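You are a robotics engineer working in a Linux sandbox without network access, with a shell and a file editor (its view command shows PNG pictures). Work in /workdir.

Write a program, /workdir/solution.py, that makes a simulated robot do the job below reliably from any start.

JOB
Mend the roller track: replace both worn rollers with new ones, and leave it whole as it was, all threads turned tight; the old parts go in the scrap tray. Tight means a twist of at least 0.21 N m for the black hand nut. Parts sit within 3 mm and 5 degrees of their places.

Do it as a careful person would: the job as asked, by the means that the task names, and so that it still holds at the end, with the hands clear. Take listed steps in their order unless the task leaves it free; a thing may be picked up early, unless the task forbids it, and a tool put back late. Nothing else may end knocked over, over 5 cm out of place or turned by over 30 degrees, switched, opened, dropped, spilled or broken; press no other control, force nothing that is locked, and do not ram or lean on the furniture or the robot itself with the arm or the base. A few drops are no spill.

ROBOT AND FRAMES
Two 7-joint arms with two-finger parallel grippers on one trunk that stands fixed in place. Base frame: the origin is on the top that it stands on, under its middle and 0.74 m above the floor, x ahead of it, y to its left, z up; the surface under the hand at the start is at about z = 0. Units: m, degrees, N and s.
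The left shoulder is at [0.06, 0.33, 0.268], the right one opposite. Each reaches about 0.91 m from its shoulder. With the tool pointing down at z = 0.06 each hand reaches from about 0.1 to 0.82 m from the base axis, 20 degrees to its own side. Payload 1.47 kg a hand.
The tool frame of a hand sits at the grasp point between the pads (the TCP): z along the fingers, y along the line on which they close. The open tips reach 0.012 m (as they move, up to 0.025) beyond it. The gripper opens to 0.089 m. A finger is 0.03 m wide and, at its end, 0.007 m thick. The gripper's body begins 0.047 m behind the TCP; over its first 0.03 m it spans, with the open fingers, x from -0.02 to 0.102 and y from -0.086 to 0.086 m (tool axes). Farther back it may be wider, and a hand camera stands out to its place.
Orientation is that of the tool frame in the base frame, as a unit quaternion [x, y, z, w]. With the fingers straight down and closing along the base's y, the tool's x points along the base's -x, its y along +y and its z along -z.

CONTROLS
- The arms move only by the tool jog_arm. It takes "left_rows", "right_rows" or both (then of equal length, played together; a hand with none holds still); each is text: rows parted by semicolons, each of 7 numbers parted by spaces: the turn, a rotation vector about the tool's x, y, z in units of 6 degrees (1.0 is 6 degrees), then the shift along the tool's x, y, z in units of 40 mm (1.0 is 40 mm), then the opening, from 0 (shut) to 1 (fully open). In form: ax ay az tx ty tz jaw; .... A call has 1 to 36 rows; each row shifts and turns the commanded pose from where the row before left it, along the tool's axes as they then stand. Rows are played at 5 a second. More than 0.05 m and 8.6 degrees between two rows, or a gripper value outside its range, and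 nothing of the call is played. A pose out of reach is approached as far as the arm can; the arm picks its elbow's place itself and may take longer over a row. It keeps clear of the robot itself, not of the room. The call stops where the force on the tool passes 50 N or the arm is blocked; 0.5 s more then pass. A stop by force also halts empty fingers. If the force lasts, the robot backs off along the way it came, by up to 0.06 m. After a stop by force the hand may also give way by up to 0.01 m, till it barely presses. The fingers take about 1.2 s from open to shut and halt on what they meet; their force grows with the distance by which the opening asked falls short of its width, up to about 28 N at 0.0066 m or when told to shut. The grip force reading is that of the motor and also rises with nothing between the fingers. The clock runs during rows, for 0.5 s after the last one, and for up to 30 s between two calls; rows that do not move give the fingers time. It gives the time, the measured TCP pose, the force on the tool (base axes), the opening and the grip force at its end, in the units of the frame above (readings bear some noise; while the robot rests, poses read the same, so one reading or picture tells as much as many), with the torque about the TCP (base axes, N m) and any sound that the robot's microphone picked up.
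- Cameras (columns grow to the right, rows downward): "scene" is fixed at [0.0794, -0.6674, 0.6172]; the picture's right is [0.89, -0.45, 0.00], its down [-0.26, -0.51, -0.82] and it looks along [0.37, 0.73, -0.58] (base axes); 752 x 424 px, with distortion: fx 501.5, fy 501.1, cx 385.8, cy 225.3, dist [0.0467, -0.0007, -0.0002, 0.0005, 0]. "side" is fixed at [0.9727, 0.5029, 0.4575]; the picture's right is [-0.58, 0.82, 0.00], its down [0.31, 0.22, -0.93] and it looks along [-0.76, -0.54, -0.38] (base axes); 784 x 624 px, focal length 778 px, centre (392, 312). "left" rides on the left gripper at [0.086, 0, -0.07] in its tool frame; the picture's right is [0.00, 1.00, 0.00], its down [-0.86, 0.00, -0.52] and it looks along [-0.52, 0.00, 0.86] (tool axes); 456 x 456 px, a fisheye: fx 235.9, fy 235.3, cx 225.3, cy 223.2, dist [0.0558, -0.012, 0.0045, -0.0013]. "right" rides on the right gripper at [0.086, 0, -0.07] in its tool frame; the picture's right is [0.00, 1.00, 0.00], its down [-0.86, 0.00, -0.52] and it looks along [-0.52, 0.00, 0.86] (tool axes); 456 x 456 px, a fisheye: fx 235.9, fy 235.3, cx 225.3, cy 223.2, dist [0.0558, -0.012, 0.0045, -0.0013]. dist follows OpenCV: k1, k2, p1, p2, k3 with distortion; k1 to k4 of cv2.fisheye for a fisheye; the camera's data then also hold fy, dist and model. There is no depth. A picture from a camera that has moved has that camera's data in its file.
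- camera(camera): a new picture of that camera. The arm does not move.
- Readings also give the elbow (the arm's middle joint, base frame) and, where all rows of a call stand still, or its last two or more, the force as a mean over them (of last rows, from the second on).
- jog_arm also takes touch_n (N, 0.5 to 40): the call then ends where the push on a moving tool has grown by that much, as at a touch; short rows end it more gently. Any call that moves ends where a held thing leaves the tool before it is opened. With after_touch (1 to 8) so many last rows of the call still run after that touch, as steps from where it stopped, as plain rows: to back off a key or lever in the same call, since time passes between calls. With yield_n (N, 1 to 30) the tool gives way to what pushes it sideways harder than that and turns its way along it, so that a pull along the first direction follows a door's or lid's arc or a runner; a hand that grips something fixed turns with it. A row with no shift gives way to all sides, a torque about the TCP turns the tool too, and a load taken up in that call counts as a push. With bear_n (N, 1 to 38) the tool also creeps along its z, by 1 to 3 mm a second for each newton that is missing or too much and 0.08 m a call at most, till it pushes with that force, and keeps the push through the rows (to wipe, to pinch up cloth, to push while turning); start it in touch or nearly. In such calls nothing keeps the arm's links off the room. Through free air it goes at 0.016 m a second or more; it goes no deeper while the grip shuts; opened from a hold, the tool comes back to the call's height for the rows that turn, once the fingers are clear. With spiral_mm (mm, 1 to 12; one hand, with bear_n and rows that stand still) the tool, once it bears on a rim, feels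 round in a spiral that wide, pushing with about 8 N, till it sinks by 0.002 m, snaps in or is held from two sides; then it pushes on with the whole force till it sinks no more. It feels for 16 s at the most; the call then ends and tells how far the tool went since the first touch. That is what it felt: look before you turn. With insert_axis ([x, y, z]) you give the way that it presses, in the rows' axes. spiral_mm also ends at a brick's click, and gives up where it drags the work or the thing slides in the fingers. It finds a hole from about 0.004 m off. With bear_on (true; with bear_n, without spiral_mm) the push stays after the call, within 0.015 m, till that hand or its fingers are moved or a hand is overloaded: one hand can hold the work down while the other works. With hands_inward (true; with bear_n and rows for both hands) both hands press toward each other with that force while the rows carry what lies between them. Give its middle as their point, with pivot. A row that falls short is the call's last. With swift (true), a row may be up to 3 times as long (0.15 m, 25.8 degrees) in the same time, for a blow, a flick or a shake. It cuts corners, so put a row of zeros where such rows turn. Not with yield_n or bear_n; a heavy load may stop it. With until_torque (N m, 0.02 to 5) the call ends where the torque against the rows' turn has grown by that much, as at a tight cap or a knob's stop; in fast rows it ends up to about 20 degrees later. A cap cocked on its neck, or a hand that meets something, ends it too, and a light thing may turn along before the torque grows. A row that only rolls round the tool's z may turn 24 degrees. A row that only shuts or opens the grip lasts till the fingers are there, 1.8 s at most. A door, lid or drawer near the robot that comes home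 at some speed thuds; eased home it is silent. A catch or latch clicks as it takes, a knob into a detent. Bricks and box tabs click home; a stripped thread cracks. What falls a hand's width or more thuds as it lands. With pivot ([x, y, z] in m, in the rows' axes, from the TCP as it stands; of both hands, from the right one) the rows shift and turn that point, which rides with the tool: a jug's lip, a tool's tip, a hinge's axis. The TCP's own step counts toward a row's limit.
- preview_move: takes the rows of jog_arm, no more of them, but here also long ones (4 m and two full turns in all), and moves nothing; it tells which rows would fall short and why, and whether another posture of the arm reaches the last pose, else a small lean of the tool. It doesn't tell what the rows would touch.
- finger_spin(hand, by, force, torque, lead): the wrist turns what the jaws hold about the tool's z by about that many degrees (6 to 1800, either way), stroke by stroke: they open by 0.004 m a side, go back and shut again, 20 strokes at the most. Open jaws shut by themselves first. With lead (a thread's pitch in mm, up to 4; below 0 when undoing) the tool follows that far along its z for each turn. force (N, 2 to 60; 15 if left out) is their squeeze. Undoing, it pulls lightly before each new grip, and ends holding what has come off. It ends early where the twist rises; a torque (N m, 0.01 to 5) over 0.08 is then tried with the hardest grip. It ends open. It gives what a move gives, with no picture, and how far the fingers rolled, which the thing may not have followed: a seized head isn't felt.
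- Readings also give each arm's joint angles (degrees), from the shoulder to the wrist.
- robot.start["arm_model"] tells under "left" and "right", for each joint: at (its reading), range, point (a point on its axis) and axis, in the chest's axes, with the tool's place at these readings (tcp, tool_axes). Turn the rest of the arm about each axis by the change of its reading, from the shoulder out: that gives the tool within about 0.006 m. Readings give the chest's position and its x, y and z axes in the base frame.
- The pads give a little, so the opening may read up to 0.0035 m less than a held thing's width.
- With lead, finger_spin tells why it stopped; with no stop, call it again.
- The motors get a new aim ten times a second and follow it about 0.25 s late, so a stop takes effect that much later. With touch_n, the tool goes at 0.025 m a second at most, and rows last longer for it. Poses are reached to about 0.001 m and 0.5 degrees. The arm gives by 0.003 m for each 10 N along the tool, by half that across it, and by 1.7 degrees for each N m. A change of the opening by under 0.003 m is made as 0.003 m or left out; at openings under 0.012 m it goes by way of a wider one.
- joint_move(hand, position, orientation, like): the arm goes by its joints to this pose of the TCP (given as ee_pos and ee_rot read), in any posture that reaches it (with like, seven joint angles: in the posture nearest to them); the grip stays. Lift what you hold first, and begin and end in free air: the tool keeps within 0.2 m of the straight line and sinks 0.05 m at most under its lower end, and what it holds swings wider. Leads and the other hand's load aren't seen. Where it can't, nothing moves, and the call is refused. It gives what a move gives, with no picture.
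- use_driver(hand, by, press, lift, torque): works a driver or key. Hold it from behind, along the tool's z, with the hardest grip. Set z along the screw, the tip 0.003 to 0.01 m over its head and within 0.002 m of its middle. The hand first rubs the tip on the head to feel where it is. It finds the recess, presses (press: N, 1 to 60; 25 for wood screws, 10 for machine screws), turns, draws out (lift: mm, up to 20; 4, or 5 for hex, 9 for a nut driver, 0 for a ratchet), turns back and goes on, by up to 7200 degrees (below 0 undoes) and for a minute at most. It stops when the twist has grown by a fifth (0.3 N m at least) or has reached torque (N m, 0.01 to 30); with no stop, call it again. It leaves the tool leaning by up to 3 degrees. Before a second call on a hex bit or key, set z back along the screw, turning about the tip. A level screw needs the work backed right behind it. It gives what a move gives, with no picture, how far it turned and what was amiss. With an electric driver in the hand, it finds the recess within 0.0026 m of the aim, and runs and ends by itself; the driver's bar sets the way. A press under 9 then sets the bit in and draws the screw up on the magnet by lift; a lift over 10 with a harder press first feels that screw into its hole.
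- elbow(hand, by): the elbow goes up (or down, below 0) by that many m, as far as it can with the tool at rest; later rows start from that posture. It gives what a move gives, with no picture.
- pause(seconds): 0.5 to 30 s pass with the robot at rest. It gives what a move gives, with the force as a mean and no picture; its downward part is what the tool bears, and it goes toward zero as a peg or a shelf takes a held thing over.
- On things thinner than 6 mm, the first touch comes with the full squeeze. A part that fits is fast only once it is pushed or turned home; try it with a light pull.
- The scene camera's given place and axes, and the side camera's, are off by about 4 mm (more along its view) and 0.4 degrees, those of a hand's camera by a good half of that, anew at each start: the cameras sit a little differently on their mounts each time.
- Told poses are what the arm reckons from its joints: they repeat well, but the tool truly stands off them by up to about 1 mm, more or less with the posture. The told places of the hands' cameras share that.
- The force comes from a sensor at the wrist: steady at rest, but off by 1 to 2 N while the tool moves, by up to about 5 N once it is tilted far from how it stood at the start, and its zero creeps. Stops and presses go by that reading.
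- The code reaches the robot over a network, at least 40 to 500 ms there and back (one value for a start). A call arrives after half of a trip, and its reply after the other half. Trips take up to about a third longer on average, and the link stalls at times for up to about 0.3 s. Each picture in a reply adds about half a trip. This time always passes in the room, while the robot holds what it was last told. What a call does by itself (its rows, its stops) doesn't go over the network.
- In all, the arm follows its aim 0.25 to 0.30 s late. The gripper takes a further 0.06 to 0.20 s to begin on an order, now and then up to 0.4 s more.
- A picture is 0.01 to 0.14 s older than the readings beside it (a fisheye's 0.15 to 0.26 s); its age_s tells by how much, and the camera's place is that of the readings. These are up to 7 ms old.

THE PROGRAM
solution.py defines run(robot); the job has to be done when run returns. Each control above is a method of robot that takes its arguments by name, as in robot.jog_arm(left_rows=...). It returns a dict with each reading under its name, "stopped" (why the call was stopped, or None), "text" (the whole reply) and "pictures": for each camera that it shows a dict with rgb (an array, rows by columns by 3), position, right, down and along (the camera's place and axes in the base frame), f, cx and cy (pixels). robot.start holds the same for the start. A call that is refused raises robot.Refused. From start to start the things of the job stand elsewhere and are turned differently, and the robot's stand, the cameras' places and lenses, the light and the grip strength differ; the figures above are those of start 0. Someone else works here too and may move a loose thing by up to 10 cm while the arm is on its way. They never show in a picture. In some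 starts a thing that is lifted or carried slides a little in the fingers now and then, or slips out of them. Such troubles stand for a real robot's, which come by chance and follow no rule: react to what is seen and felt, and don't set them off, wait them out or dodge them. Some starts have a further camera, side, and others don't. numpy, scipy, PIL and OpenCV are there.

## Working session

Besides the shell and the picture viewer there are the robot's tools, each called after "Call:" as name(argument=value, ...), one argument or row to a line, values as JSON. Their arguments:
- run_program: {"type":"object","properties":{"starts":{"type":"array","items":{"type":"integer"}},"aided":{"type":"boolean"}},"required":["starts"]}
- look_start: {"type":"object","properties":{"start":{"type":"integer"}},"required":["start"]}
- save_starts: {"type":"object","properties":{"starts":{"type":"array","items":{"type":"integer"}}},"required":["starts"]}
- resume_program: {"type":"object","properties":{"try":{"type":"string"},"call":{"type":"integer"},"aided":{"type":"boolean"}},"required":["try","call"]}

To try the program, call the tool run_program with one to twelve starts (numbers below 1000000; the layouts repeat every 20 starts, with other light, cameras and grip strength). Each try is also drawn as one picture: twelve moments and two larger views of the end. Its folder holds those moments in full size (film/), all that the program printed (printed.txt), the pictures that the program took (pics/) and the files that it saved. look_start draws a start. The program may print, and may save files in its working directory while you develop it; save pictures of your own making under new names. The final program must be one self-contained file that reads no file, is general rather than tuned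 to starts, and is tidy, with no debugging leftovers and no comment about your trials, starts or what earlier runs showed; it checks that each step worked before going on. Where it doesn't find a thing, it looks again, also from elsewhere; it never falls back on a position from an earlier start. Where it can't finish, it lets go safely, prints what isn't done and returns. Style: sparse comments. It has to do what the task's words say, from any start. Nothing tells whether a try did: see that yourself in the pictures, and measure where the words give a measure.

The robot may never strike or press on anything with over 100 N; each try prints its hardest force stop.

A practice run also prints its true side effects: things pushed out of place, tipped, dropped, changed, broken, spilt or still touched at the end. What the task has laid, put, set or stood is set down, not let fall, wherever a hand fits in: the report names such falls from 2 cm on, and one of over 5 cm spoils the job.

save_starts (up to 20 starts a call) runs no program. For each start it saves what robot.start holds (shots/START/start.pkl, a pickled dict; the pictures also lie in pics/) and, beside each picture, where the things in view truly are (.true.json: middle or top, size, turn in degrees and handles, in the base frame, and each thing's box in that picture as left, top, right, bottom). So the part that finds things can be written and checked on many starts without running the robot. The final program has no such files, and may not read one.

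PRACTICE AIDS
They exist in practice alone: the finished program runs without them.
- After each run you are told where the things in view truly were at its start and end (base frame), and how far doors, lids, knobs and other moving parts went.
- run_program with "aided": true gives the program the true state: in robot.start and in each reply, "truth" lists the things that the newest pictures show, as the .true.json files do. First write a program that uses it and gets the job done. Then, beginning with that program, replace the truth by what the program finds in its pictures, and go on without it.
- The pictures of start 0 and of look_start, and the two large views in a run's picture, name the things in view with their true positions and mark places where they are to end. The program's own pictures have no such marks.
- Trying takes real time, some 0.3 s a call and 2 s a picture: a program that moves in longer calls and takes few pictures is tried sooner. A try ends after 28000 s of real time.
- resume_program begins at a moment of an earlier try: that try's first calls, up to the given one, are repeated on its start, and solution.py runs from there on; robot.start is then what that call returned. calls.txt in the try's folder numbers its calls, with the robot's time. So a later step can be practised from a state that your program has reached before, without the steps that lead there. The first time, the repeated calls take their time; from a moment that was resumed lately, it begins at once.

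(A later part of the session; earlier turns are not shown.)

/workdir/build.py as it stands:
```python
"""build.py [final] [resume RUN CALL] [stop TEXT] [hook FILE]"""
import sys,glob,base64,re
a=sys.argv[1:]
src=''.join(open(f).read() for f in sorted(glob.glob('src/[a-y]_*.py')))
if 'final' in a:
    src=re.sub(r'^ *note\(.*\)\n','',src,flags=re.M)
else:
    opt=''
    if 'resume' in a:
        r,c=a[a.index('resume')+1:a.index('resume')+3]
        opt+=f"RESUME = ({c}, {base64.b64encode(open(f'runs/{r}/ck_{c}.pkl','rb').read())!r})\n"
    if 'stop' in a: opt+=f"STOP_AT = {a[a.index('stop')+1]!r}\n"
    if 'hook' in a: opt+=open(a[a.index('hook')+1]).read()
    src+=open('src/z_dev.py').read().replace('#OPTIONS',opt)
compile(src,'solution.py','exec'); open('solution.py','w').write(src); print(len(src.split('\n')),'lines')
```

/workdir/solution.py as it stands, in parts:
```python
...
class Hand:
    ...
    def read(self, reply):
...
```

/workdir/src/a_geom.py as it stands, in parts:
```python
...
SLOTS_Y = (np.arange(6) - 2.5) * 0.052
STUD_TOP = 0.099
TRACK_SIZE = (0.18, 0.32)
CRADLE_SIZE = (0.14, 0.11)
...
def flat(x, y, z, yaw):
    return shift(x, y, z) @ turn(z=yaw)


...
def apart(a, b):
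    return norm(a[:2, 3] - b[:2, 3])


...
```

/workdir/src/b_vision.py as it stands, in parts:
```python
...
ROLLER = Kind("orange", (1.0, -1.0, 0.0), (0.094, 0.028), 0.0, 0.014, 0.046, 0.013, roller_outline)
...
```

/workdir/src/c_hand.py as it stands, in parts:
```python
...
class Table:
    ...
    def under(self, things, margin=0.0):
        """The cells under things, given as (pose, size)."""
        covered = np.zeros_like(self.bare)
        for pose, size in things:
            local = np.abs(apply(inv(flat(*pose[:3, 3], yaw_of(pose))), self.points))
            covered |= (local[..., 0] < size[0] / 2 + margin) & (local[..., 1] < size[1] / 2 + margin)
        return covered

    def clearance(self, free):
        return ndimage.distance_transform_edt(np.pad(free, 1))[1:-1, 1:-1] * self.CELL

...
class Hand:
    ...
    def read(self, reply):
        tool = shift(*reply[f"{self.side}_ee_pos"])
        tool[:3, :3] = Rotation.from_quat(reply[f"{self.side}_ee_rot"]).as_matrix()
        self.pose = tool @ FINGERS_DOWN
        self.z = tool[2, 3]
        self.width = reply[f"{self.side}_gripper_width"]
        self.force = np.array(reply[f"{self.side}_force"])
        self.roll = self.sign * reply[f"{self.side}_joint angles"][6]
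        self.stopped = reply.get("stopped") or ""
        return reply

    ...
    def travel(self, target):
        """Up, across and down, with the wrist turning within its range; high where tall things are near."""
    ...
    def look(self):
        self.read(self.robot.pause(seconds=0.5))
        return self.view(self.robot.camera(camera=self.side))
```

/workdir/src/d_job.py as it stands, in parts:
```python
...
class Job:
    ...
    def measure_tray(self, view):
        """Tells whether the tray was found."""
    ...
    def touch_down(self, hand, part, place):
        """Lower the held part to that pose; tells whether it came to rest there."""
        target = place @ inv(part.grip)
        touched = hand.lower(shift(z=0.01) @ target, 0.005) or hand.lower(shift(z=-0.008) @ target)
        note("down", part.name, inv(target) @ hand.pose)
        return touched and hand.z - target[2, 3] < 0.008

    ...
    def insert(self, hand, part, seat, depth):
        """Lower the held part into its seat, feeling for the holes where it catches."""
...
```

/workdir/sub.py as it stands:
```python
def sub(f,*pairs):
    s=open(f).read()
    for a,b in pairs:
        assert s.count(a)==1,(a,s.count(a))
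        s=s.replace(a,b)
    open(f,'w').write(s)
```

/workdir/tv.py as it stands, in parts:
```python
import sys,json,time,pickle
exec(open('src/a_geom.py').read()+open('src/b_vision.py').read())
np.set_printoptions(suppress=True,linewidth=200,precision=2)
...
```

```bash
cd /workdir && python3 build.py final && awk 'length>120{print FILENAME":"FNR": "length}' src/[a-d]_*.py && python3 - <<'E'
import ast,re,collections
s=open('solution.py').read(); t=ast.parse(s)
names=collections.Counter(re.findall(r'[A-Za-z_]\w*',s))
for n in ast.walk(t):
    if isinstance(n,(ast.FunctionDef,ast.ClassDef)) and names[n.name]<2: print('unused',n.name)
    if isinstance(n,ast.Assign):
        for a in ast.walk(n):
            if isinstance(a,ast.Name) and isinstance(a.ctx,ast.Store) and names[a.id]<2: print('unused',a.id)
            if isinstance(a,ast.Attribute) and isinstance(a.ctx,ast.Store) and len(re.findall(r'\.'+a.attr+r'\b',s))<2: print('unused .',a.attr)
for f in ast.walk(t):
    if isinstance(f,ast.FunctionDef):
        st={a.id for a in ast.walk(f) if isinstance(a,ast.Name) and isinstance(a.ctx,ast.Store)}|{a.arg for a in f.args.args}
        ld={a.id for a in ast.walk(f) if isinstance(a,ast.Name) and isinstance(a.ctx,ast.Load)}
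        if st-ld-{'_','self'}: print(f.name,st-ld-{'_','self'})
E
awk 'length>120{print FILENAME":"FNR": "$0}' src/[a-d]_*.py
```

```text
1122 lines
src/c_hand.py:40: 122
src/d_job.py:156: 122
src/d_job.py:433: 121
src/d_job.py:457: 124
unused . force
src/c_hand.py:40:         headroom = self.clearance((self.bare | self.under(low_things, 0.03)) & ~self.under([(track, TRACK_SIZE)], -0.015))
src/d_job.py:156:         hand.travel(self.track @ flat(*((-0.05, 0, 0.19, 0), (0, 0.05, 0.2, -90), (-0.03, 0, 0.24, 0))[self.attempt % 3]))
src/d_job.py:433:             if self.touch_down(hand, worn, place) and self.measure_tray(hand.look()) and apart(aimed, self.tray) < 0.015:
src/d_job.py:457:         self.insert(hand, part, part.seat, 0.024 if part.kind is ROLLER else STUD_TOP - part.kind.seat_z + part.kind.bottom)
```

```bash
cd /workdir && python3 - <<'E'
from sub import sub
sub('src/c_hand.py',
('''        headroom = self.clearance((self.bare | self.under(low_things, 0.03)) & ~self.under([(track, TRACK_SIZE)], -0.015))
''','''        low = self.bare | self.under(low_things, 0.03)
        headroom = self.clearance(low & ~self.under([(track, TRACK_SIZE)], -0.015))
'''),
('''        self.force = np.array(reply[f"{self.side}_force"])
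''',''))
sub('src/d_job.py',
('''        hand.travel(self.track @ flat(*((-0.05, 0, 0.19, 0), (0, 0.05, 0.2, -90), (-0.03, 0, 0.24, 0))[self.attempt % 3]))
''','''        outlooks = flat(-0.05, 0, 0.19, 0), flat(0, 0.05, 0.2, -90), flat(-0.03, 0, 0.24, 0)
        hand.travel(self.track @ outlooks[self.attempt % 3])
'''),
('''            if self.touch_down(hand, worn, place) and self.measure_tray(hand.look()) and apart(aimed, self.tray) < 0.015:
''','''            resting = self.touch_down(hand, worn, place)
            if resting and self.measure_tray(hand.look()) and apart(aimed, self.tray) < 0.015:
'''),
('''        self.insert(hand, part, part.seat, 0.024 if part.kind is ROLLER else STUD_TOP - part.kind.seat_z + part.kind.bottom)
''','''        depth = SLOT_DEPTH if part.kind is ROLLER else STUD_TOP - part.kind.seat_z + part.kind.bottom
        self.insert(hand, part, part.seat, depth)
'''))
sub('src/a_geom.py',('STUD_TOP = 0.099\n','SLOT_DEPTH = 0.024\nSTUD_TOP = 0.099\n'))
E
python3 build.py && cp -r src old/src_ctx5a
```

```text
1247 lines
```

Call:
run_program(
  starts=[40,41,43,45,47,49,51,53,55,57],
  aided=true,
)

```text
start 40: the program ran to its end; ended at 1366 s after 366 calls; force stops 0; side effects: none; picture: runs/023_start40/film.png
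truly, at the start (base frame, m): orange roller middle [0.33, 0.18, 0.046], turned -90.0 degrees; orange roller middle [0.437, 0.354, 0.025], turned -120.0 degrees; orange roller middle [0.33, 0.076, 0.046], turned -90.0 degrees; orange roller middle [0.407, 0.302, 0.025], turned -120.0 degrees; orange roller middle [0.33, -0.028, 0.046], turned -90.0 degrees; orange roller middle [0.33, -0.08, 0.046], turned -90.0 degrees; white guide rail middle [0.271, 0.05, 0.064], turned -90.0 degrees; white guide rail middle [0.389, 0.05, 0.064], turned -90.0 degrees; yellow sensor bridge middle [0.33, 0.05, 0.089], turned -90.0 degrees; black hand nut middle [0.271, 0.05, 0.094], turned -90.0 degrees; black hand nut middle [0.389, 0.05, 0.094], turned -90.0 degrees; worn roller middle [0.33, 0.128, 0.046], turned -90.0 degrees; worn roller middle [0.33, 0.024, 0.046], turned -90.0 degrees; scrap top [0.247, -0.226, 0.004], turned -85.0 degrees; roller cradle middle [0.422, 0.328, 0.014], turned -120.0 degrees; leaflet middle [0.614, -0.054, 0.133], turned -88.0 degrees
truly, at the end (base frame, m): orange roller middle [0.33, 0.18, 0.046], turned -90.0 degrees; orange roller middle [0.331, 0.024, 0.046], turned -90.0 degrees; orange roller middle [0.33, 0.076, 0.046], turned -90.0 degrees; orange roller middle [0.331, 0.128, 0.046], turned -90.0 degrees; orange roller middle [0.33, -0.028, 0.046], turned -90.0 degrees; orange roller middle [0.33, -0.08, 0.046], turned -90.0 degrees; white guide rail middle [0.271, 0.05, 0.064], turned -90.0 degrees; white guide rail middle [0.39, 0.049, 0.064], turned -90.0 degrees; yellow sensor bridge middle [0.33, 0.05, 0.089], turned -90.0 degrees; black hand nut middle [0.271, 0.05, 0.094], turned -128.0 degrees; black hand nut middle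 [0.389, 0.05, 0.094], turned -117.0 degrees; worn roller middle [0.245, -0.198, 0.018], turned -84.0 degrees; worn roller middle [0.25, -0.254, 0.018], turned -85.0 degrees; scrap top [0.247, -0.226, 0.004], turned -85.0 degrees
The track is mended.

start 41: the program ran to its end; ended at 1259 s after 367 calls; force stops 0; side effects: none; picture: runs/023_start41/film.png
truly, at the start (base frame, m): orange roller middle [0.43, 0.13, 0.046], turned -90.0 degrees; orange roller middle [0.506, 0.257, 0.025], turned -100.0 degrees; orange roller middle [0.43, 0.026, 0.046], turned -90.0 degrees; orange roller middle [0.495, 0.198, 0.025], turned -100.0 degrees; orange roller middle [0.43, -0.078, 0.046], turned -90.0 degrees; orange roller middle [0.43, -0.13, 0.046], turned -90.0 degrees; white guide rail middle [0.371, 0.0, 0.064], turned -90.0 degrees; white guide rail middle [0.489, 0.0, 0.064], turned -90.0 degrees; yellow sensor bridge middle [0.43, 0.0, 0.089], turned -90.0 degrees; black hand nut middle [0.371, 0.0, 0.094], turned -90.0 degrees; black hand nut middle [0.489, 0.0, 0.094], turned -90.0 degrees; worn roller middle [0.43, 0.078, 0.046], turned -90.0 degrees; worn roller middle [0.43, -0.026, 0.046], turned -90.0 degrees; scrap top [0.38, -0.324, 0.004], turned -120.0 degrees; scrap tray middle [0.38, -0.324, 0.018], turned -120.0 degrees; roller cradle middle [0.501, 0.228, 0.014], turned -100.0 degrees
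truly, at the end (base frame, m): orange roller middle [0.43, 0.13, 0.046], turned -90.0 degrees; orange roller middle [0.43, -0.026, 0.046], turned -90.0 degrees; orange roller middle [0.43, 0.026, 0.046], turned -90.0 degrees; orange roller middle [0.43, 0.078, 0.046], turned -90.0 degrees; orange roller middle [0.43, -0.078, 0.046], turned -90.0 degrees; orange roller middle [0.43, -0.13, 0.046], turned -90.0 degrees; white guide rail middle [0.371, 0.0, 0.064], turned -90.0 degrees; white guide rail middle [0.489, -0.001, 0.064], turned -90.0 degrees; yellow sensor bridge middle [0.43, -0.001, 0.089], turned -90.0 degrees; black hand nut middle [0.371, 0.0, 0.094], turned -110.0 degrees; black hand nut middle [0.489, 0.0, 0.094], turned -136.0 degrees; worn roller middle [0.394, -0.296, 0.018], turned -119.0 degrees; worn roller middle [0.366, -0.345, 0.018], turned -120.0 degrees; scrap top [0.38, -0.324, 0.004], turned -120.0 degrees
The track is mended.

start 43: the program ran to its end; ended at 1304 s after 387 calls; force stops 0; side effects: none; picture: runs/023_start43/film.png
truly, at the start (base frame, m): orange roller middle [0.38, 0.18, 0.046], turned -90.0 degrees; orange roller middle [0.419, 0.342, 0.025], turned -94.0 degrees; orange roller middle [0.38, 0.076, 0.046], turned -90.0 degrees; orange roller middle [0.414, 0.282, 0.025], turned -94.0 degrees; orange roller middle [0.38, -0.028, 0.046], turned -90.0 degrees; orange roller middle [0.38, -0.08, 0.046], turned -90.0 degrees; white guide rail middle [0.321, 0.05, 0.064], turned -90.0 degrees; white guide rail middle [0.439, 0.05, 0.064], turned -90.0 degrees; yellow sensor bridge middle [0.38, 0.05, 0.089], turned -90.0 degrees; black hand nut middle [0.321, 0.05, 0.094], turned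 -90.0 degrees; black hand nut middle [0.439, 0.05, 0.094], turned -90.0 degrees; worn roller middle [0.38, 0.128, 0.046], turned -90.0 degrees; worn roller middle [0.38, 0.024, 0.046], turned -90.0 degrees; scrap top [0.334, -0.221, 0.004], turned -112.0 degrees; roller cradle middle [0.416, 0.312, 0.014], turned -94.0 degrees; scrap tray middle [0.334, -0.221, 0.018], turned -112.0 degrees
truly, at the end (base frame, m): orange roller middle [0.38, 0.18, 0.046], turned -90.0 degrees; orange roller middle [0.38, 0.024, 0.046], turned -90.0 degrees; orange roller middle [0.38, 0.076, 0.046], turned -90.0 degrees; orange roller middle [0.381, 0.128, 0.046], turned -90.0 degrees; orange roller middle [0.38, -0.028, 0.046], turned -90.0 degrees; orange roller middle [0.38, -0.08, 0.046], turned -90.0 degrees; white guide rail middle [0.321, 0.05, 0.064], turned -90.0 degrees; white guide rail middle [0.439, 0.05, 0.064], turned -90.0 degrees; yellow sensor bridge middle [0.381, 0.05, 0.089], turned -90.0 degrees; black hand nut middle [0.321, 0.05, 0.094], turned -123.0 degrees; black hand nut middle [0.439, 0.05, 0.094], turned -135.0 degrees; worn roller middle [0.344, -0.196, 0.018], turned -113.0 degrees; worn roller middle [0.323, -0.248, 0.018], turned -113.0 degrees; scrap top [0.334, -0.221, 0.004], turned -112.0 degrees
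While trying to fit the far rail: the far rail has slipped out of the fingers
The track is mended.

start 45: the program ran to its end; ended at 1292 s after 388 calls; force stops 0; side effects: none; picture: runs/023_start45/film.png
truly, at the start (base frame, m): orange roller middle [0.38, 0.28, 0.046], turned -90.0 degrees; orange roller middle [0.386, 0.488, 0.025], turned -109.0 degrees; orange roller middle [0.38, 0.176, 0.046], turned -90.0 degrees; orange roller middle [0.366, 0.431, 0.025], turned -109.0 degrees; orange roller middle [0.38, 0.072, 0.046], turned -90.0 degrees; orange roller middle [0.38, 0.02, 0.046], turned -90.0 degrees; white guide rail middle [0.321, 0.15, 0.064], turned -90.0 degrees; white guide rail middle [0.439, 0.15, 0.064], turned -90.0 degrees; yellow sensor bridge middle [0.38, 0.15, 0.089], turned -90.0 degrees; black hand nut middle [0.321, 0.15, 0.094], turned -90.0 degrees; black hand nut middle [0.439, 0.15, 0.094], turned -90.0 degrees; worn roller middle [0.38, 0.228, 0.046], turned -90.0 degrees; worn roller middle [0.38, 0.124, 0.046], turned -90.0 degrees; scrap top [0.326, -0.155, 0.004], turned -80.0 degrees; scrap tray middle [0.326, -0.155, 0.018], turned -80.0 degrees; leaflet middle [0.657, 0.179, 0.133], turned -98.0 degrees
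truly, at the end (base frame, m): orange roller middle [0.38, 0.28, 0.046], turned -90.0 degrees; orange roller middle [0.38, 0.228, 0.046], turned -90.0 degrees; orange roller middle [0.38, 0.176, 0.046], turned -90.0 degrees; orange roller middle [0.38, 0.124, 0.046], turned -90.0 degrees; orange roller middle [0.38, 0.072, 0.046], turned -90.0 degrees; orange roller middle [0.38, 0.02, 0.046], turned -90.0 degrees; white guide rail middle [0.321, 0.149, 0.064], turned -90.0 degrees; white guide rail middle [0.439, 0.15, 0.064], turned -90.0 degrees; yellow sensor bridge middle [0.38, 0.149, 0.089], turned -90.0 degrees; black hand nut middle [0.321, 0.15, 0.094], turned -133.0 degrees; black hand nut middle [0.439, 0.15, 0.094], turned -111.0 degrees; worn roller middle [0.322, -0.127, 0.018], turned -80.0 degrees; worn roller middle [0.331, -0.182, 0.018], turned -80.0 degrees; scrap top [0.326, -0.155, 0.004], turned -80.0 degrees; roller cradle middle [0.376, 0.46, 0.014], turned -109.0 degrees
While trying to fit the far rail: the fingers missed the far rail
The track is mended.

start 47: the program ran to its end; ended at 1279 s after 389 calls; force stops 0; side effects: none; picture: runs/023_start47/film.png
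truly, at the start (base frame, m): orange roller middle [0.38, 0.28, 0.046], turned -90.0 degrees; orange roller middle [0.432, 0.475, 0.025], turned -95.0 degrees; orange roller middle [0.38, 0.176, 0.046], turned -90.0 degrees; orange roller middle [0.427, 0.415, 0.025], turned -95.0 degrees; orange roller middle [0.38, 0.072, 0.046], turned -90.0 degrees; orange roller middle [0.38, 0.02, 0.046], turned -90.0 degrees; white guide rail middle [0.321, 0.15, 0.064], turned -90.0 degrees; white guide rail middle [0.439, 0.15, 0.064], turned -90.0 degrees; yellow sensor bridge middle [0.38, 0.15, 0.089], turned -90.0 degrees; black hand nut middle [0.321, 0.15, 0.094], turned -90.0 degrees; black hand nut middle [0.439, 0.15, 0.094], turned -90.0 degrees; worn roller middle [0.38, 0.228, 0.046], turned -90.0 degrees; worn roller middle [0.38, 0.124, 0.046], turned -90.0 degrees; scrap top [0.46, -0.131, 0.004], turned -80.0 degrees; roller cradle middle [0.429, 0.445, 0.014], turned -95.0 degrees; scrap tray middle [0.46, -0.131, 0.018], turned -80.0 degrees
truly, at the end (base frame, m): orange roller middle [0.38, 0.28, 0.046], turned -90.0 degrees; orange roller middle [0.38, 0.228, 0.046], turned -90.0 degrees; orange roller middle [0.38, 0.176, 0.046], turned -90.0 degrees; orange roller middle [0.381, 0.124, 0.046], turned -90.0 degrees; orange roller middle [0.38, 0.072, 0.046], turned -90.0 degrees; orange roller middle [0.38, 0.02, 0.046], turned -90.0 degrees; white guide rail middle [0.321, 0.15, 0.064], turned -90.0 degrees; white guide rail middle [0.439, 0.15, 0.064], turned -90.0 degrees; yellow sensor bridge middle [0.381, 0.15, 0.089], turned -90.0 degrees; black hand nut middle [0.321, 0.15, 0.094], turned -126.0 degrees; black hand nut middle [0.439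, 0.15, 0.094], turned -110.0 degrees; worn roller middle [0.455, -0.104, 0.018], turned -79.0 degrees; worn roller middle [0.465, -0.159, 0.018], turned -79.0 degrees; scrap top [0.46, -0.132, 0.004], turned -79.0 degrees; roller cradle middle [0.429, 0.445, 0.014], turned -95.0 degrees
While trying to tighten the far nut: the fingers missed the far nut
While trying to tighten the far nut: something is in the way of the fingers at the far nut
The track is mended.

start 49: the program ran to its end; ended at 1326 s after 366 calls; force stops 0; side effects: none; picture: runs/023_start49/film.png
truly, at the start (base frame, m): orange roller middle [0.33, 0.23, 0.046], turned -90.0 degrees; orange roller middle [0.228, 0.432, 0.025], turned -93.0 degrees; orange roller middle [0.33, 0.126, 0.046], turned -90.0 degrees; orange roller middle [0.224, 0.372, 0.025], turned -93.0 degrees; orange roller middle [0.33, 0.022, 0.046], turned -90.0 degrees; orange roller middle [0.33, -0.03, 0.046], turned -90.0 degrees; white guide rail middle [0.271, 0.1, 0.064], turned -90.0 degrees; white guide rail middle [0.389, 0.1, 0.064], turned -90.0 degrees; yellow sensor bridge middle [0.33, 0.1, 0.089], turned -90.0 degrees; black hand nut middle [0.271, 0.1, 0.094], turned -90.0 degrees; black hand nut middle [0.389, 0.1, 0.094], turned -90.0 degrees; worn roller middle [0.33, 0.178, 0.046], turned -90.0 degrees; worn roller middle [0.33, 0.074, 0.046], turned -90.0 degrees; scrap top [0.266, -0.203, 0.004], turned -54.0 degrees; leaflet middle [0.614, 0.069, 0.133], turned -88.0 degrees; roller cradle middle [0.226, 0.402, 0.014], turned -93.0 degrees
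truly, at the end (base frame, m): orange roller middle [0.33, 0.23, 0.046], turned -90.0 degrees; orange roller middle [0.33, 0.074, 0.046], turned -90.0 degrees; orange roller middle [0.33, 0.126, 0.046], turned -90.0 degrees; orange roller middle [0.331, 0.178, 0.046], turned -90.0 degrees; orange roller middle [0.33, 0.022, 0.046], turned -90.0 degrees; orange roller middle [0.33, -0.03, 0.046], turned -90.0 degrees; white guide rail middle [0.272, 0.1, 0.064], turned -90.0 degrees; white guide rail middle [0.389, 0.099, 0.064], turned -90.0 degrees; yellow sensor bridge middle [0.33, 0.1, 0.089], turned -90.0 degrees; black hand nut middle [0.271, 0.1, 0.094], turned -120.0 degrees; black hand nut middle [0.389, 0.1, 0.094], turned 177.0 degrees; worn roller middle [0.283, -0.225, 0.018], turned -54.0 degrees; worn roller middle [0.249, -0.18, 0.018], turned -54.0 degrees; scrap top [0.266, -0.203, 0.004], turned -54.0 degrees; roller cradle middle [0.226, 0.402, 0.014], turned -93.0 degrees
The track is mended.

start 51: the program ran to its end; ended at 1344 s after 365 calls; force stops 0; side effects: none; picture: runs/023_start51/film.png
truly, at the start (base frame, m): orange roller middle [0.28, 0.13, 0.046], turned -90.0 degrees; orange roller middle [0.346, 0.325, 0.025], turned -121.0 degrees; orange roller middle [0.28, 0.026, 0.046], turned -90.0 degrees; orange roller middle [0.315, 0.273, 0.025], turned -121.0 degrees; orange roller middle [0.28, -0.078, 0.046], turned -90.0 degrees; orange roller middle [0.28, -0.13, 0.046], turned -90.0 degrees; white guide rail middle [0.221, 0.0, 0.064], turned -90.0 degrees; white guide rail middle [0.339, 0.0, 0.064], turned -90.0 degrees; yellow sensor bridge middle [0.28, 0.0, 0.089], turned -90.0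 degrees; black hand nut middle [0.221, 0.0, 0.094], turned -90.0 degrees; black hand nut middle [0.339, 0.0, 0.094], turned -90.0 degrees; worn roller middle [0.28, 0.078, 0.046], turned -90.0 degrees; worn roller middle [0.28, -0.026, 0.046], turned -90.0 degrees; scrap top [0.274, -0.339, 0.004], turned -96.0 degrees; leaflet middle [0.553, 0.006, 0.133], turned -92.0 degrees; roller cradle middle [0.331, 0.299, 0.014], turned -121.0 degrees
truly, at the end (base frame, m): orange roller middle [0.28, 0.13, 0.046], turned -90.0 degrees; orange roller middle [0.28, -0.026, 0.046], turned -90.0 degrees; orange roller middle [0.28, 0.026, 0.046], turned -90.0 degrees; orange roller middle [0.28, 0.078, 0.046], turned -90.0 degrees; orange roller middle [0.28, -0.078, 0.046], turned -90.0 degrees; orange roller middle [0.28, -0.13, 0.046], turned -90.0 degrees; white guide rail middle [0.221, 0.0, 0.064], turned -90.0 degrees; white guide rail middle [0.339, 0.0, 0.064], turned -90.0 degrees; yellow sensor bridge middle [0.281, 0.0, 0.089], turned -90.0 degrees; black hand nut middle [0.221, 0.0, 0.094], turned -109.0 degrees; black hand nut middle [0.339, 0.0, 0.094], turned -125.0 degrees; worn roller middle [0.279, -0.309, 0.018], turned -96.0 degrees; worn roller middle [0.275, -0.365, 0.018], turned -96.0 degrees; scrap top [0.274, -0.339, 0.004], turned -96.0 degrees; circlip carton middle [0.6, -0.635, 0.045], turned -98.0 degrees; scrap tray middle [0.274, -0.339, 0.018], turned -96.0 degrees
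The track is mended.

start 53: the program ran to its end; ended at 1344 s after 378 calls; force stops 0; side effects: none; picture: runs/023_start53/film.png
truly, at the start (base frame, m): orange roller middle [0.28, 0.13, 0.046], turned -90.0 degrees; orange roller middle [0.232, 0.331, 0.025], turned -106.0 degrees; orange roller middle [0.28, 0.026, 0.046], turned -90.0 degrees; orange roller middle [0.215, 0.273, 0.025], turned -106.0 degrees; orange roller middle [0.28, -0.078, 0.046], turned -90.0 degrees; orange roller middle [0.28, -0.13, 0.046], turned -90.0 degrees; white guide rail middle [0.221, 0.0, 0.064], turned -90.0 degrees; white guide rail middle [0.339, 0.0, 0.064], turned -90.0 degrees; yellow sensor bridge middle [0.28, 0.0, 0.089], turned -90.0 degrees; black hand nut middle [0.221, 0.0, 0.094], turned -90.0 degrees; black hand nut middle [0.339, 0.0, 0.094], turned -90.0 degrees; worn roller middle [0.28, 0.078, 0.046], turned -90.0 degrees; worn roller middle [0.28, -0.026, 0.046], turned -90.0 degrees; scrap top [0.318, -0.326, 0.004], turned -71.0 degrees; scrap tray middle [0.318, -0.326, 0.018], turned -71.0 degrees; leaflet middle [0.57, 0.049, 0.133], turned -86.0 degrees
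truly, at the end (base frame, m): orange roller middle [0.28, 0.13, 0.046], turned -90.0 degrees; orange roller middle [0.28, 0.078, 0.046], turned -90.0 degrees; orange roller middle [0.28, 0.026, 0.046], turned -90.0 degrees; orange roller middle [0.279, -0.026, 0.046], turned -90.0 degrees; orange roller middle [0.28, -0.078, 0.046], turned -90.0 degrees; orange roller middle [0.28, -0.13, 0.046], turned -90.0 degrees; white guide rail middle [0.221, 0.001, 0.064], turned -90.0 degrees; white guide rail middle [0.339, 0.0, 0.064], turned -90.0 degrees; yellow sensor bridge middle [0.281, 0.0, 0.089], turned -90.0 degrees; black hand nut middle [0.221, 0.0, 0.094], turned -126.0 degrees; black hand nut middle [0.339, 0.0, 0.094], turned -129.0 degrees; worn roller middle [0.308, -0.298, 0.018], turned -71.0 degrees; worn roller middle [0.327, -0.351, 0.018], turned -71.0 degrees; scrap top [0.318, -0.326, 0.004], turned -71.0 degrees; circlip carton middle [0.6, -0.635, 0.045], turned -98.0 degrees; scrap tray middle [0.318, -0.326, 0.018], turned -71.0 degrees
The track is mended.

start 55: the program ran to its end; ended at 1248 s after 369 calls; force stops 0; side effects: none; picture: runs/023_start55/film.png
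truly, at the start (base frame, m): orange roller middle [0.43, 0.33, 0.046], turned -90.0 degrees; orange roller middle [0.446, 0.547, 0.025], turned -85.0 degrees; orange roller middle [0.43, 0.226, 0.046], turned -90.0 degrees; orange roller middle [0.451, 0.488, 0.025], turned -85.0 degrees; orange roller middle [0.43, 0.122, 0.046], turned -90.0 degrees; orange roller middle [0.43, 0.07, 0.046], turned -90.0 degrees; white guide rail middle [0.371, 0.2, 0.064], turned -90.0 degrees; white guide rail middle [0.489, 0.2, 0.064], turned -90.0 degrees; yellow sensor bridge middle [0.43, 0.2, 0.089], turned -90.0 degrees; black hand nut middle [0.371, 0.2, 0.094], turned -90.0 degrees; black hand nut middle [0.489, 0.2, 0.094], turned -90.0 degrees; worn roller middle [0.43, 0.278, 0.046], turned -90.0 degrees; worn roller middle [0.43, 0.174, 0.046], turned -90.0 degrees; scrap top [0.439, -0.084, 0.004], turned -93.0 degrees; roller cradle middle [0.449, 0.517, 0.014], turned -85.0 degrees; scrap tray middle [0.439, -0.084, 0.018], turned -93.0 degrees
truly, at the end (base frame, m): orange roller middle [0.43, 0.33, 0.046], turned -90.0 degrees; orange roller middle [0.429, 0.174, 0.046], turned -90.0 degrees; orange roller middle [0.43, 0.226, 0.046], turned -90.0 degrees; orange roller middle [0.431, 0.278, 0.046], turned -90.0 degrees; orange roller middle [0.43, 0.122, 0.046], turned -90.0 degrees; orange roller middle [0.43, 0.07, 0.046], turned -90.0 degrees; white guide rail middle [0.371, 0.199, 0.064], turned -90.0 degrees; white guide rail middle [0.489, 0.2, 0.064], turned -90.0 degrees; yellow sensor bridge middle [0.431, 0.2, 0.089], turned -90.0 degrees; black hand nut middle [0.371, 0.2, 0.094], turned -126.0 degrees; black hand nut middle [0.489, 0.2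, 0.094], turned -112.0 degrees; worn roller middle [0.441, -0.057, 0.018], turned -93.0 degrees; worn roller middle [0.438, -0.113, 0.018], turned -93.0 degrees; scrap top [0.439, -0.084, 0.004], turned -93.0 degrees; roller cradle middle [0.449, 0.517, 0.014], turned -85.0 degrees
The track is mended.

start 57: the program ran to its end; ended at 1326 s after 371 calls; force stops 0; side effects: none; picture: runs/023_start57/film.png
truly, at the start (base frame, m): orange roller middle [0.38, 0.23, 0.046], turned -90.0 degrees; orange roller middle [0.373, 0.421, 0.025], turned -101.0 degrees; orange roller middle [0.38, 0.126, 0.046], turned -90.0 degrees; orange roller middle [0.362, 0.362, 0.025], turned -101.0 degrees; orange roller middle [0.38, 0.022, 0.046], turned -90.0 degrees; orange roller middle [0.38, -0.03, 0.046], turned -90.0 degrees; white guide rail middle [0.321, 0.1, 0.064], turned -90.0 degrees; white guide rail middle [0.439, 0.1, 0.064], turned -90.0 degrees; yellow sensor bridge middle [0.38, 0.1, 0.089], turned -90.0 degrees; black hand nut middle [0.321, 0.1, 0.094], turned -90.0 degrees; black hand nut middle [0.439, 0.1, 0.094], turned -90.0 degrees; worn roller middle [0.38, 0.178, 0.046], turned -90.0 degrees; worn roller middle [0.38, 0.074, 0.046], turned -90.0 degrees; scrap top [0.415, -0.202, 0.004], turned -92.0 degrees; roller cradle middle [0.368, 0.391, 0.014], turned -101.0 degrees; scrap tray middle [0.415, -0.202, 0.018], turned -92.0 degrees
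truly, at the end (base frame, m): orange roller middle [0.38, 0.23, 0.046], turned -90.0 degrees; orange roller middle [0.38, 0.074, 0.046], turned -90.0 degrees; orange roller middle [0.38, 0.126, 0.046], turned -90.0 degrees; orange roller middle [0.38, 0.178, 0.046], turned -90.0 degrees; orange roller middle [0.38, 0.022, 0.046], turned -90.0 degrees; orange roller middle [0.38, -0.03, 0.046], turned -90.0 degrees; white guide rail middle [0.321, 0.099, 0.064], turned -90.0 degrees; white guide rail middle [0.439, 0.1, 0.064], turned -90.0 degrees; yellow sensor bridge middle [0.381, 0.1, 0.089], turned -90.0 degrees; black hand nut middle [0.321, 0.1, 0.094], turned -131.0 degrees; black hand nut middle [0.439, 0.1, 0.094], turned -113.0 degrees; worn roller middle [0.416, -0.174, 0.018], turned -92.0 degrees; worn roller middle [0.414, -0.23, 0.018], turned -92.0 degrees; scrap top [0.415, -0.202, 0.004], turned -92.0 degrees; roller cradle middle [0.368, 0.391, 0.014], turned -101.0 degrees
The track is mended.
```

```bash
cd /workdir && tail -40 runs/023_start49/log.txt | cut -c1-260
```

```text
335 [1105] l jog_ar ft_rows=14 <303.7 545.6 155.5 | -0.0 -0.1 10.0> F[0.5, 0.8, -0.7] M[-0.08, 0.05, 0.0] w0.0504 g0 q[-34 150  -8]  
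336 [1107] l jog_ar ft_rows=2 <304.2 544.5 74.8 | 0.1 -0.1 10.0> F[0.9, 0.4, -1.0] M[-0.07, 0.12, -0.02] w0.0504 g0 q[-20 156 -10]  
338 [1108] l camera  <304.4 544.5 74.8 | 0.2 -0.4 10.0> F[0.8, 0.4, -0.9] M[-0.06, 0.11, -0.01] w0.0504 g0 q[-20 156  -9]  
   TRUE roller[330, 230, 46]@-90/90 roller[330, 74, 46]@-90/90 roller[330, 126, 46]@-90/90 roller[331, 178, 46]@-90/90 roller[330, 22, 46]@-90/90 roller[330, -30, 46]@-90/90 rail[272, 100, 64]@-90/0 rail[389, 99, 64]@-90/0 bridge[330, 100, 89]@-90/0 nut[271, 1
## locate far nut [0.032 0.032] <305.0 545.0 9.0 | 0.0 0.0 10.0> <305.0 545.8 9.0 | 0.0 0.0 10.0> 1.000
339 [1109] l jog_ar ft_rows=1 <305.0 545.6 64.1 | 0.2 -0.4 10.0> F[0.7, 0.5, -0.8] M[-0.07, 0.1, -0.01] w0.0504 g0 q[-17 157 -11]  
340 [1112] l jog_ar ft_rows=8,touch_n=4.0 <305.2 545.3 29.0 | 0.1 -0.1 10.1> F[0.6, 0.6, -0.8] M[-0.07, 0.07, -0.02] w0.0504 g0 q[ -4 158 -23]  
341 [1113] l jog_ar ft_rows=1 <305.0 545.3 28.8 | 0.1 -0.1 10.1> F[0.8, 0.2, -0.3] M[-0.04, 0.13, -0.02] w0.0319 g28 q[ -4 158 -24]  
342 [1116] l jog_ar ft_rows=7 <304.8 546.2 79.3 | 0.2 -0.1 10.1> F[0.7, 0.6, -1.1] M[-0.07, 0.09, -0.01] w0.0319 g28 q[-21 156  -9]  
343 [1117] l jog_ar ft_rows=3 <305.1 545.3 156.2 | 0.2 -0.2 10.1> F[1.2, 0.3, -0.7] M[-0.04, 0.15, -0.02] w0.0319 g28 q[-34 150  -7]  
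344 [1122] l jog_ar ft_rows=14 <389.3 100.3 155.6 | -0.1 0.0 0.1> F[1.0, 0.4, -1.1] M[-0.06, 0.14, -0.01] w0.0319 g28 q[ -8 138  36]  
345 [1123] l jog_ar ft_rows=1 <389.9 99.1 143.4 | -0.1 0.0 0.1> F[0.8, 0.2, -1.1] M[-0.02, 0.11, -0.01] w0.0319 g28 q[ -6 138  36]  
347 [1125] l camera  <389.9 99.1 143.5 | -0.1 0.0 0.1> F[0.8, 0.4, -1.1] M[-0.06, 0.11, -0.01] w0.0319 g28 q[ -6 138  36]  
   TRUE roller[330, 230, 46]@-90/90 roller[330, 74, 46]@-90/90 roller[330, 126, 46]@-90/90 roller[331, 178, 46]@-90/90 roller[330, 22, 46]@-90/90 roller[330, -30, 46]@-90/90 rail[272, 100, 64]@-90/0 rail[389, 99, 64]@-90/0 bridge[330, 100, 89]@-90/0 nut[271, 1
## in hand far nut <0.1 0.0 -19.8 | 0.0 0.0 0.0> <0.0 -0.3 -20.2 | 0.0 1.8 -0.0> 0.944
348 [1126] l jog_ar ft_rows=2 <388.7 99.3 131.5 | -0.1 -1.4 0.2> F[0.5, 0.5, -0.9] M[-0.07, 0.07, -0.01] w0.0319 g28 q[ -6 141  37]  
349 [1128] l jog_ar ft_rows=7,touch_n=3.0 <388.3 99.7 122.6 | 0.1 -1.9 0.2> F[0.7, 0.5, -0.8] M[-0.06, 0.1, -0.02] w0.0319 g28 q[ -5 142  38] stopped in row 6 (left hand): TOUCH; the commanded pose now lies on the row's line, as far along as the tool got 
## insert far nut 0 <-0.3 0.1 0.9 | 0.1 -0.2 0.2>
350 [1130] l jog_ar ft_rows=1 <388.6 99.1 122.8 | 0.1 -1.8 0.1> F[0.6, 0.5, -0.8] M[-0.07, 0.09, -0.02] w0.0441 g0 q[ -5 142  38]  
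351 [1131] l jog_ar ft_rows=1 <390.3 98.7 121.6 | -0.3 0.2 -0.2> F[0.7, 0.4, -0.9] M[-0.06, 0.1, -0.01] w0.0441 g0 q[ -3 140  35]  
352 [1132] l jog_ar ft_rows=1 <389.6 99.5 121.4 | -0.3 0.2 -0.2> F[0.7, 0.4, -0.7] M[-0.06, 0.11, -0.01] w0.0441 g0 q[ -4 140  35]  
353 [1198] l finger by=1800,force=15,lead=1.25,torque=0.3 <389.1 99.7 118.1 | 0.3 0.8 169.7> F[0.8, 0.6, -0.7] M[-0.07, 0.11, -0.02] w0.0477 g0 q[  -4  141 -156]  ['fingers rolled: 1090.0', 'strokes: 7']
354 [1262] l finger by=1800,force=15,lead=1.25,torque=0.3 <389.2 99.9 115.7 | 0.6 0.0 170.2> F[1.1, 0.3, -0.9] M[-0.04, 0.16, -0.02] w0.0477 g0 q[  -3  141 -156]  ['fingers rolled: 900.0', 'strokes: 6']
355 [1298] l finger by=1800,force=15,lead=1.25,torque=0.3 <388.7 100.2 115.0 | -0.5 -0.5 -23.8> F[0.9, 0.1, -0.5] M[0.0, 0.13, -0.02] w0.0481 g0 q[ -3 141  10] the twist at the wrist rose to the torque asked for ['fingers rolled: 233.0', 'strokes: 4']
356 [1311] l finger by=90,force=15,torque=0.3 <388.9 100.0 114.8 | -0.1 -0.5 -24.8> F[0.9, 0.2, -0.6] M[-0.02, 0.12, -0.02] w0.0447 g0 q[ -3 141   9] the twist at the wrist rose to the torque asked for ['fingers rolled: 1.0', 'strokes: 2']
357 [1312] l jog_ar ft_rows=2 <388.4 100.4 155.5 | -0.3 -0.7 -24.7> F[0.7, 0.4, -0.8] M[-0.04, 0.09, -0.02] w0.0447 g0 q[ -8 138   8]  
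358 [1314] l jog_ar ft_rows=4 <389.6 99.1 155.1 | -0.2 0.2 0.2> F[0.7, 0.4, -0.5] M[-0.04, 0.1, -0.02] w0.0447 g0 q[ -8 138  32]  
360 [1315] l camera  <389.6 99.1 155.0 | -0.3 0.2 0.1> F[0.8, 0.4, -0.7] M[-0.04, 0.11, -0.02] w0.0447 g0 q[ -8 138  32]  
   TRUE roller[330, 230, 46]@-90/90 roller[330, 74, 46]@-90/90 roller[330, 126, 46]@-90/90 roller[331, 178, 46]@-90/90 roller[330, 22, 46]@-90/90 roller[330, -30, 46]@-90/90 rail[272, 100, 64]@-90/0 rail[389, 99, 64]@-90/0 bridge[330, 100, 89]@-90/0 nut[271, 1
## seated far nut <-0.1 -0.1 0.2 | 0.0 0.0 -0.0> 1.000
## STEP check the finished track at call 360 cpu 28.939
361 [1316] l elbow by=0.3 <389.6 99.1 155.0 | -0.3 0.2 0.1> F[0.7, 0.4, -0.7] M[-0.04, 0.1, -0.02] w0.0447 g0 q[ -8 138  32]  
362 [1318] l jog_ar ft_rows=4 <279.1 99.5 189.1 | 0.3 -0.3 0.1> F[1.0, 0.6, -0.8] M[-0.07, 0.15, -0.03] w0.0888 g0 q[-30 149  37]  
364 [1319] l camera  <279.8 99.5 189.2 | 0.3 -0.1 0.1> F[0.9, 0.3, -0.8] M[-0.03, 0.14, -0.02] w0.0888 g0 q[-29 149  37]  
   TRUE roller[330, 230, 46]@-90/90 roller[330, 74, 46]@-90/90 roller[330, 126, 46]@-90/90 roller[331, 178, 46]@-90/90 roller[330, 22, 46]@-90/90 roller[330, -30, 46]@-90/90 rail[272, 100, 64]@-90/0 rail[389, 99, 64]@-90/0 bridge[330, 100, 89]@-90/0 nut[271, 1
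## orange [1.000 1.000 0.608 0.857 1.000 1.000]
## inspect [0.976 0.929 0.538 0.814 0.814]
365 [1322] l jog_ar ft_rows=6 <279.0 98.5 339.8 | 0.3 -0.1 0.1> F[0.8, 0.1, -0.8] M[0.01, 0.11, -0.02] w0.0888 g0 q[-33 127  37]  
366 [1326] l jog_ar ft_rows=16 <298.3 620.0 341.0 | 0.0 -0.3 40.2> F[0.6, 0.0, -0.7] M[0.02, 0.08, -0.02] w0.0888 g0 q[-28 118   6]  
## END []
```

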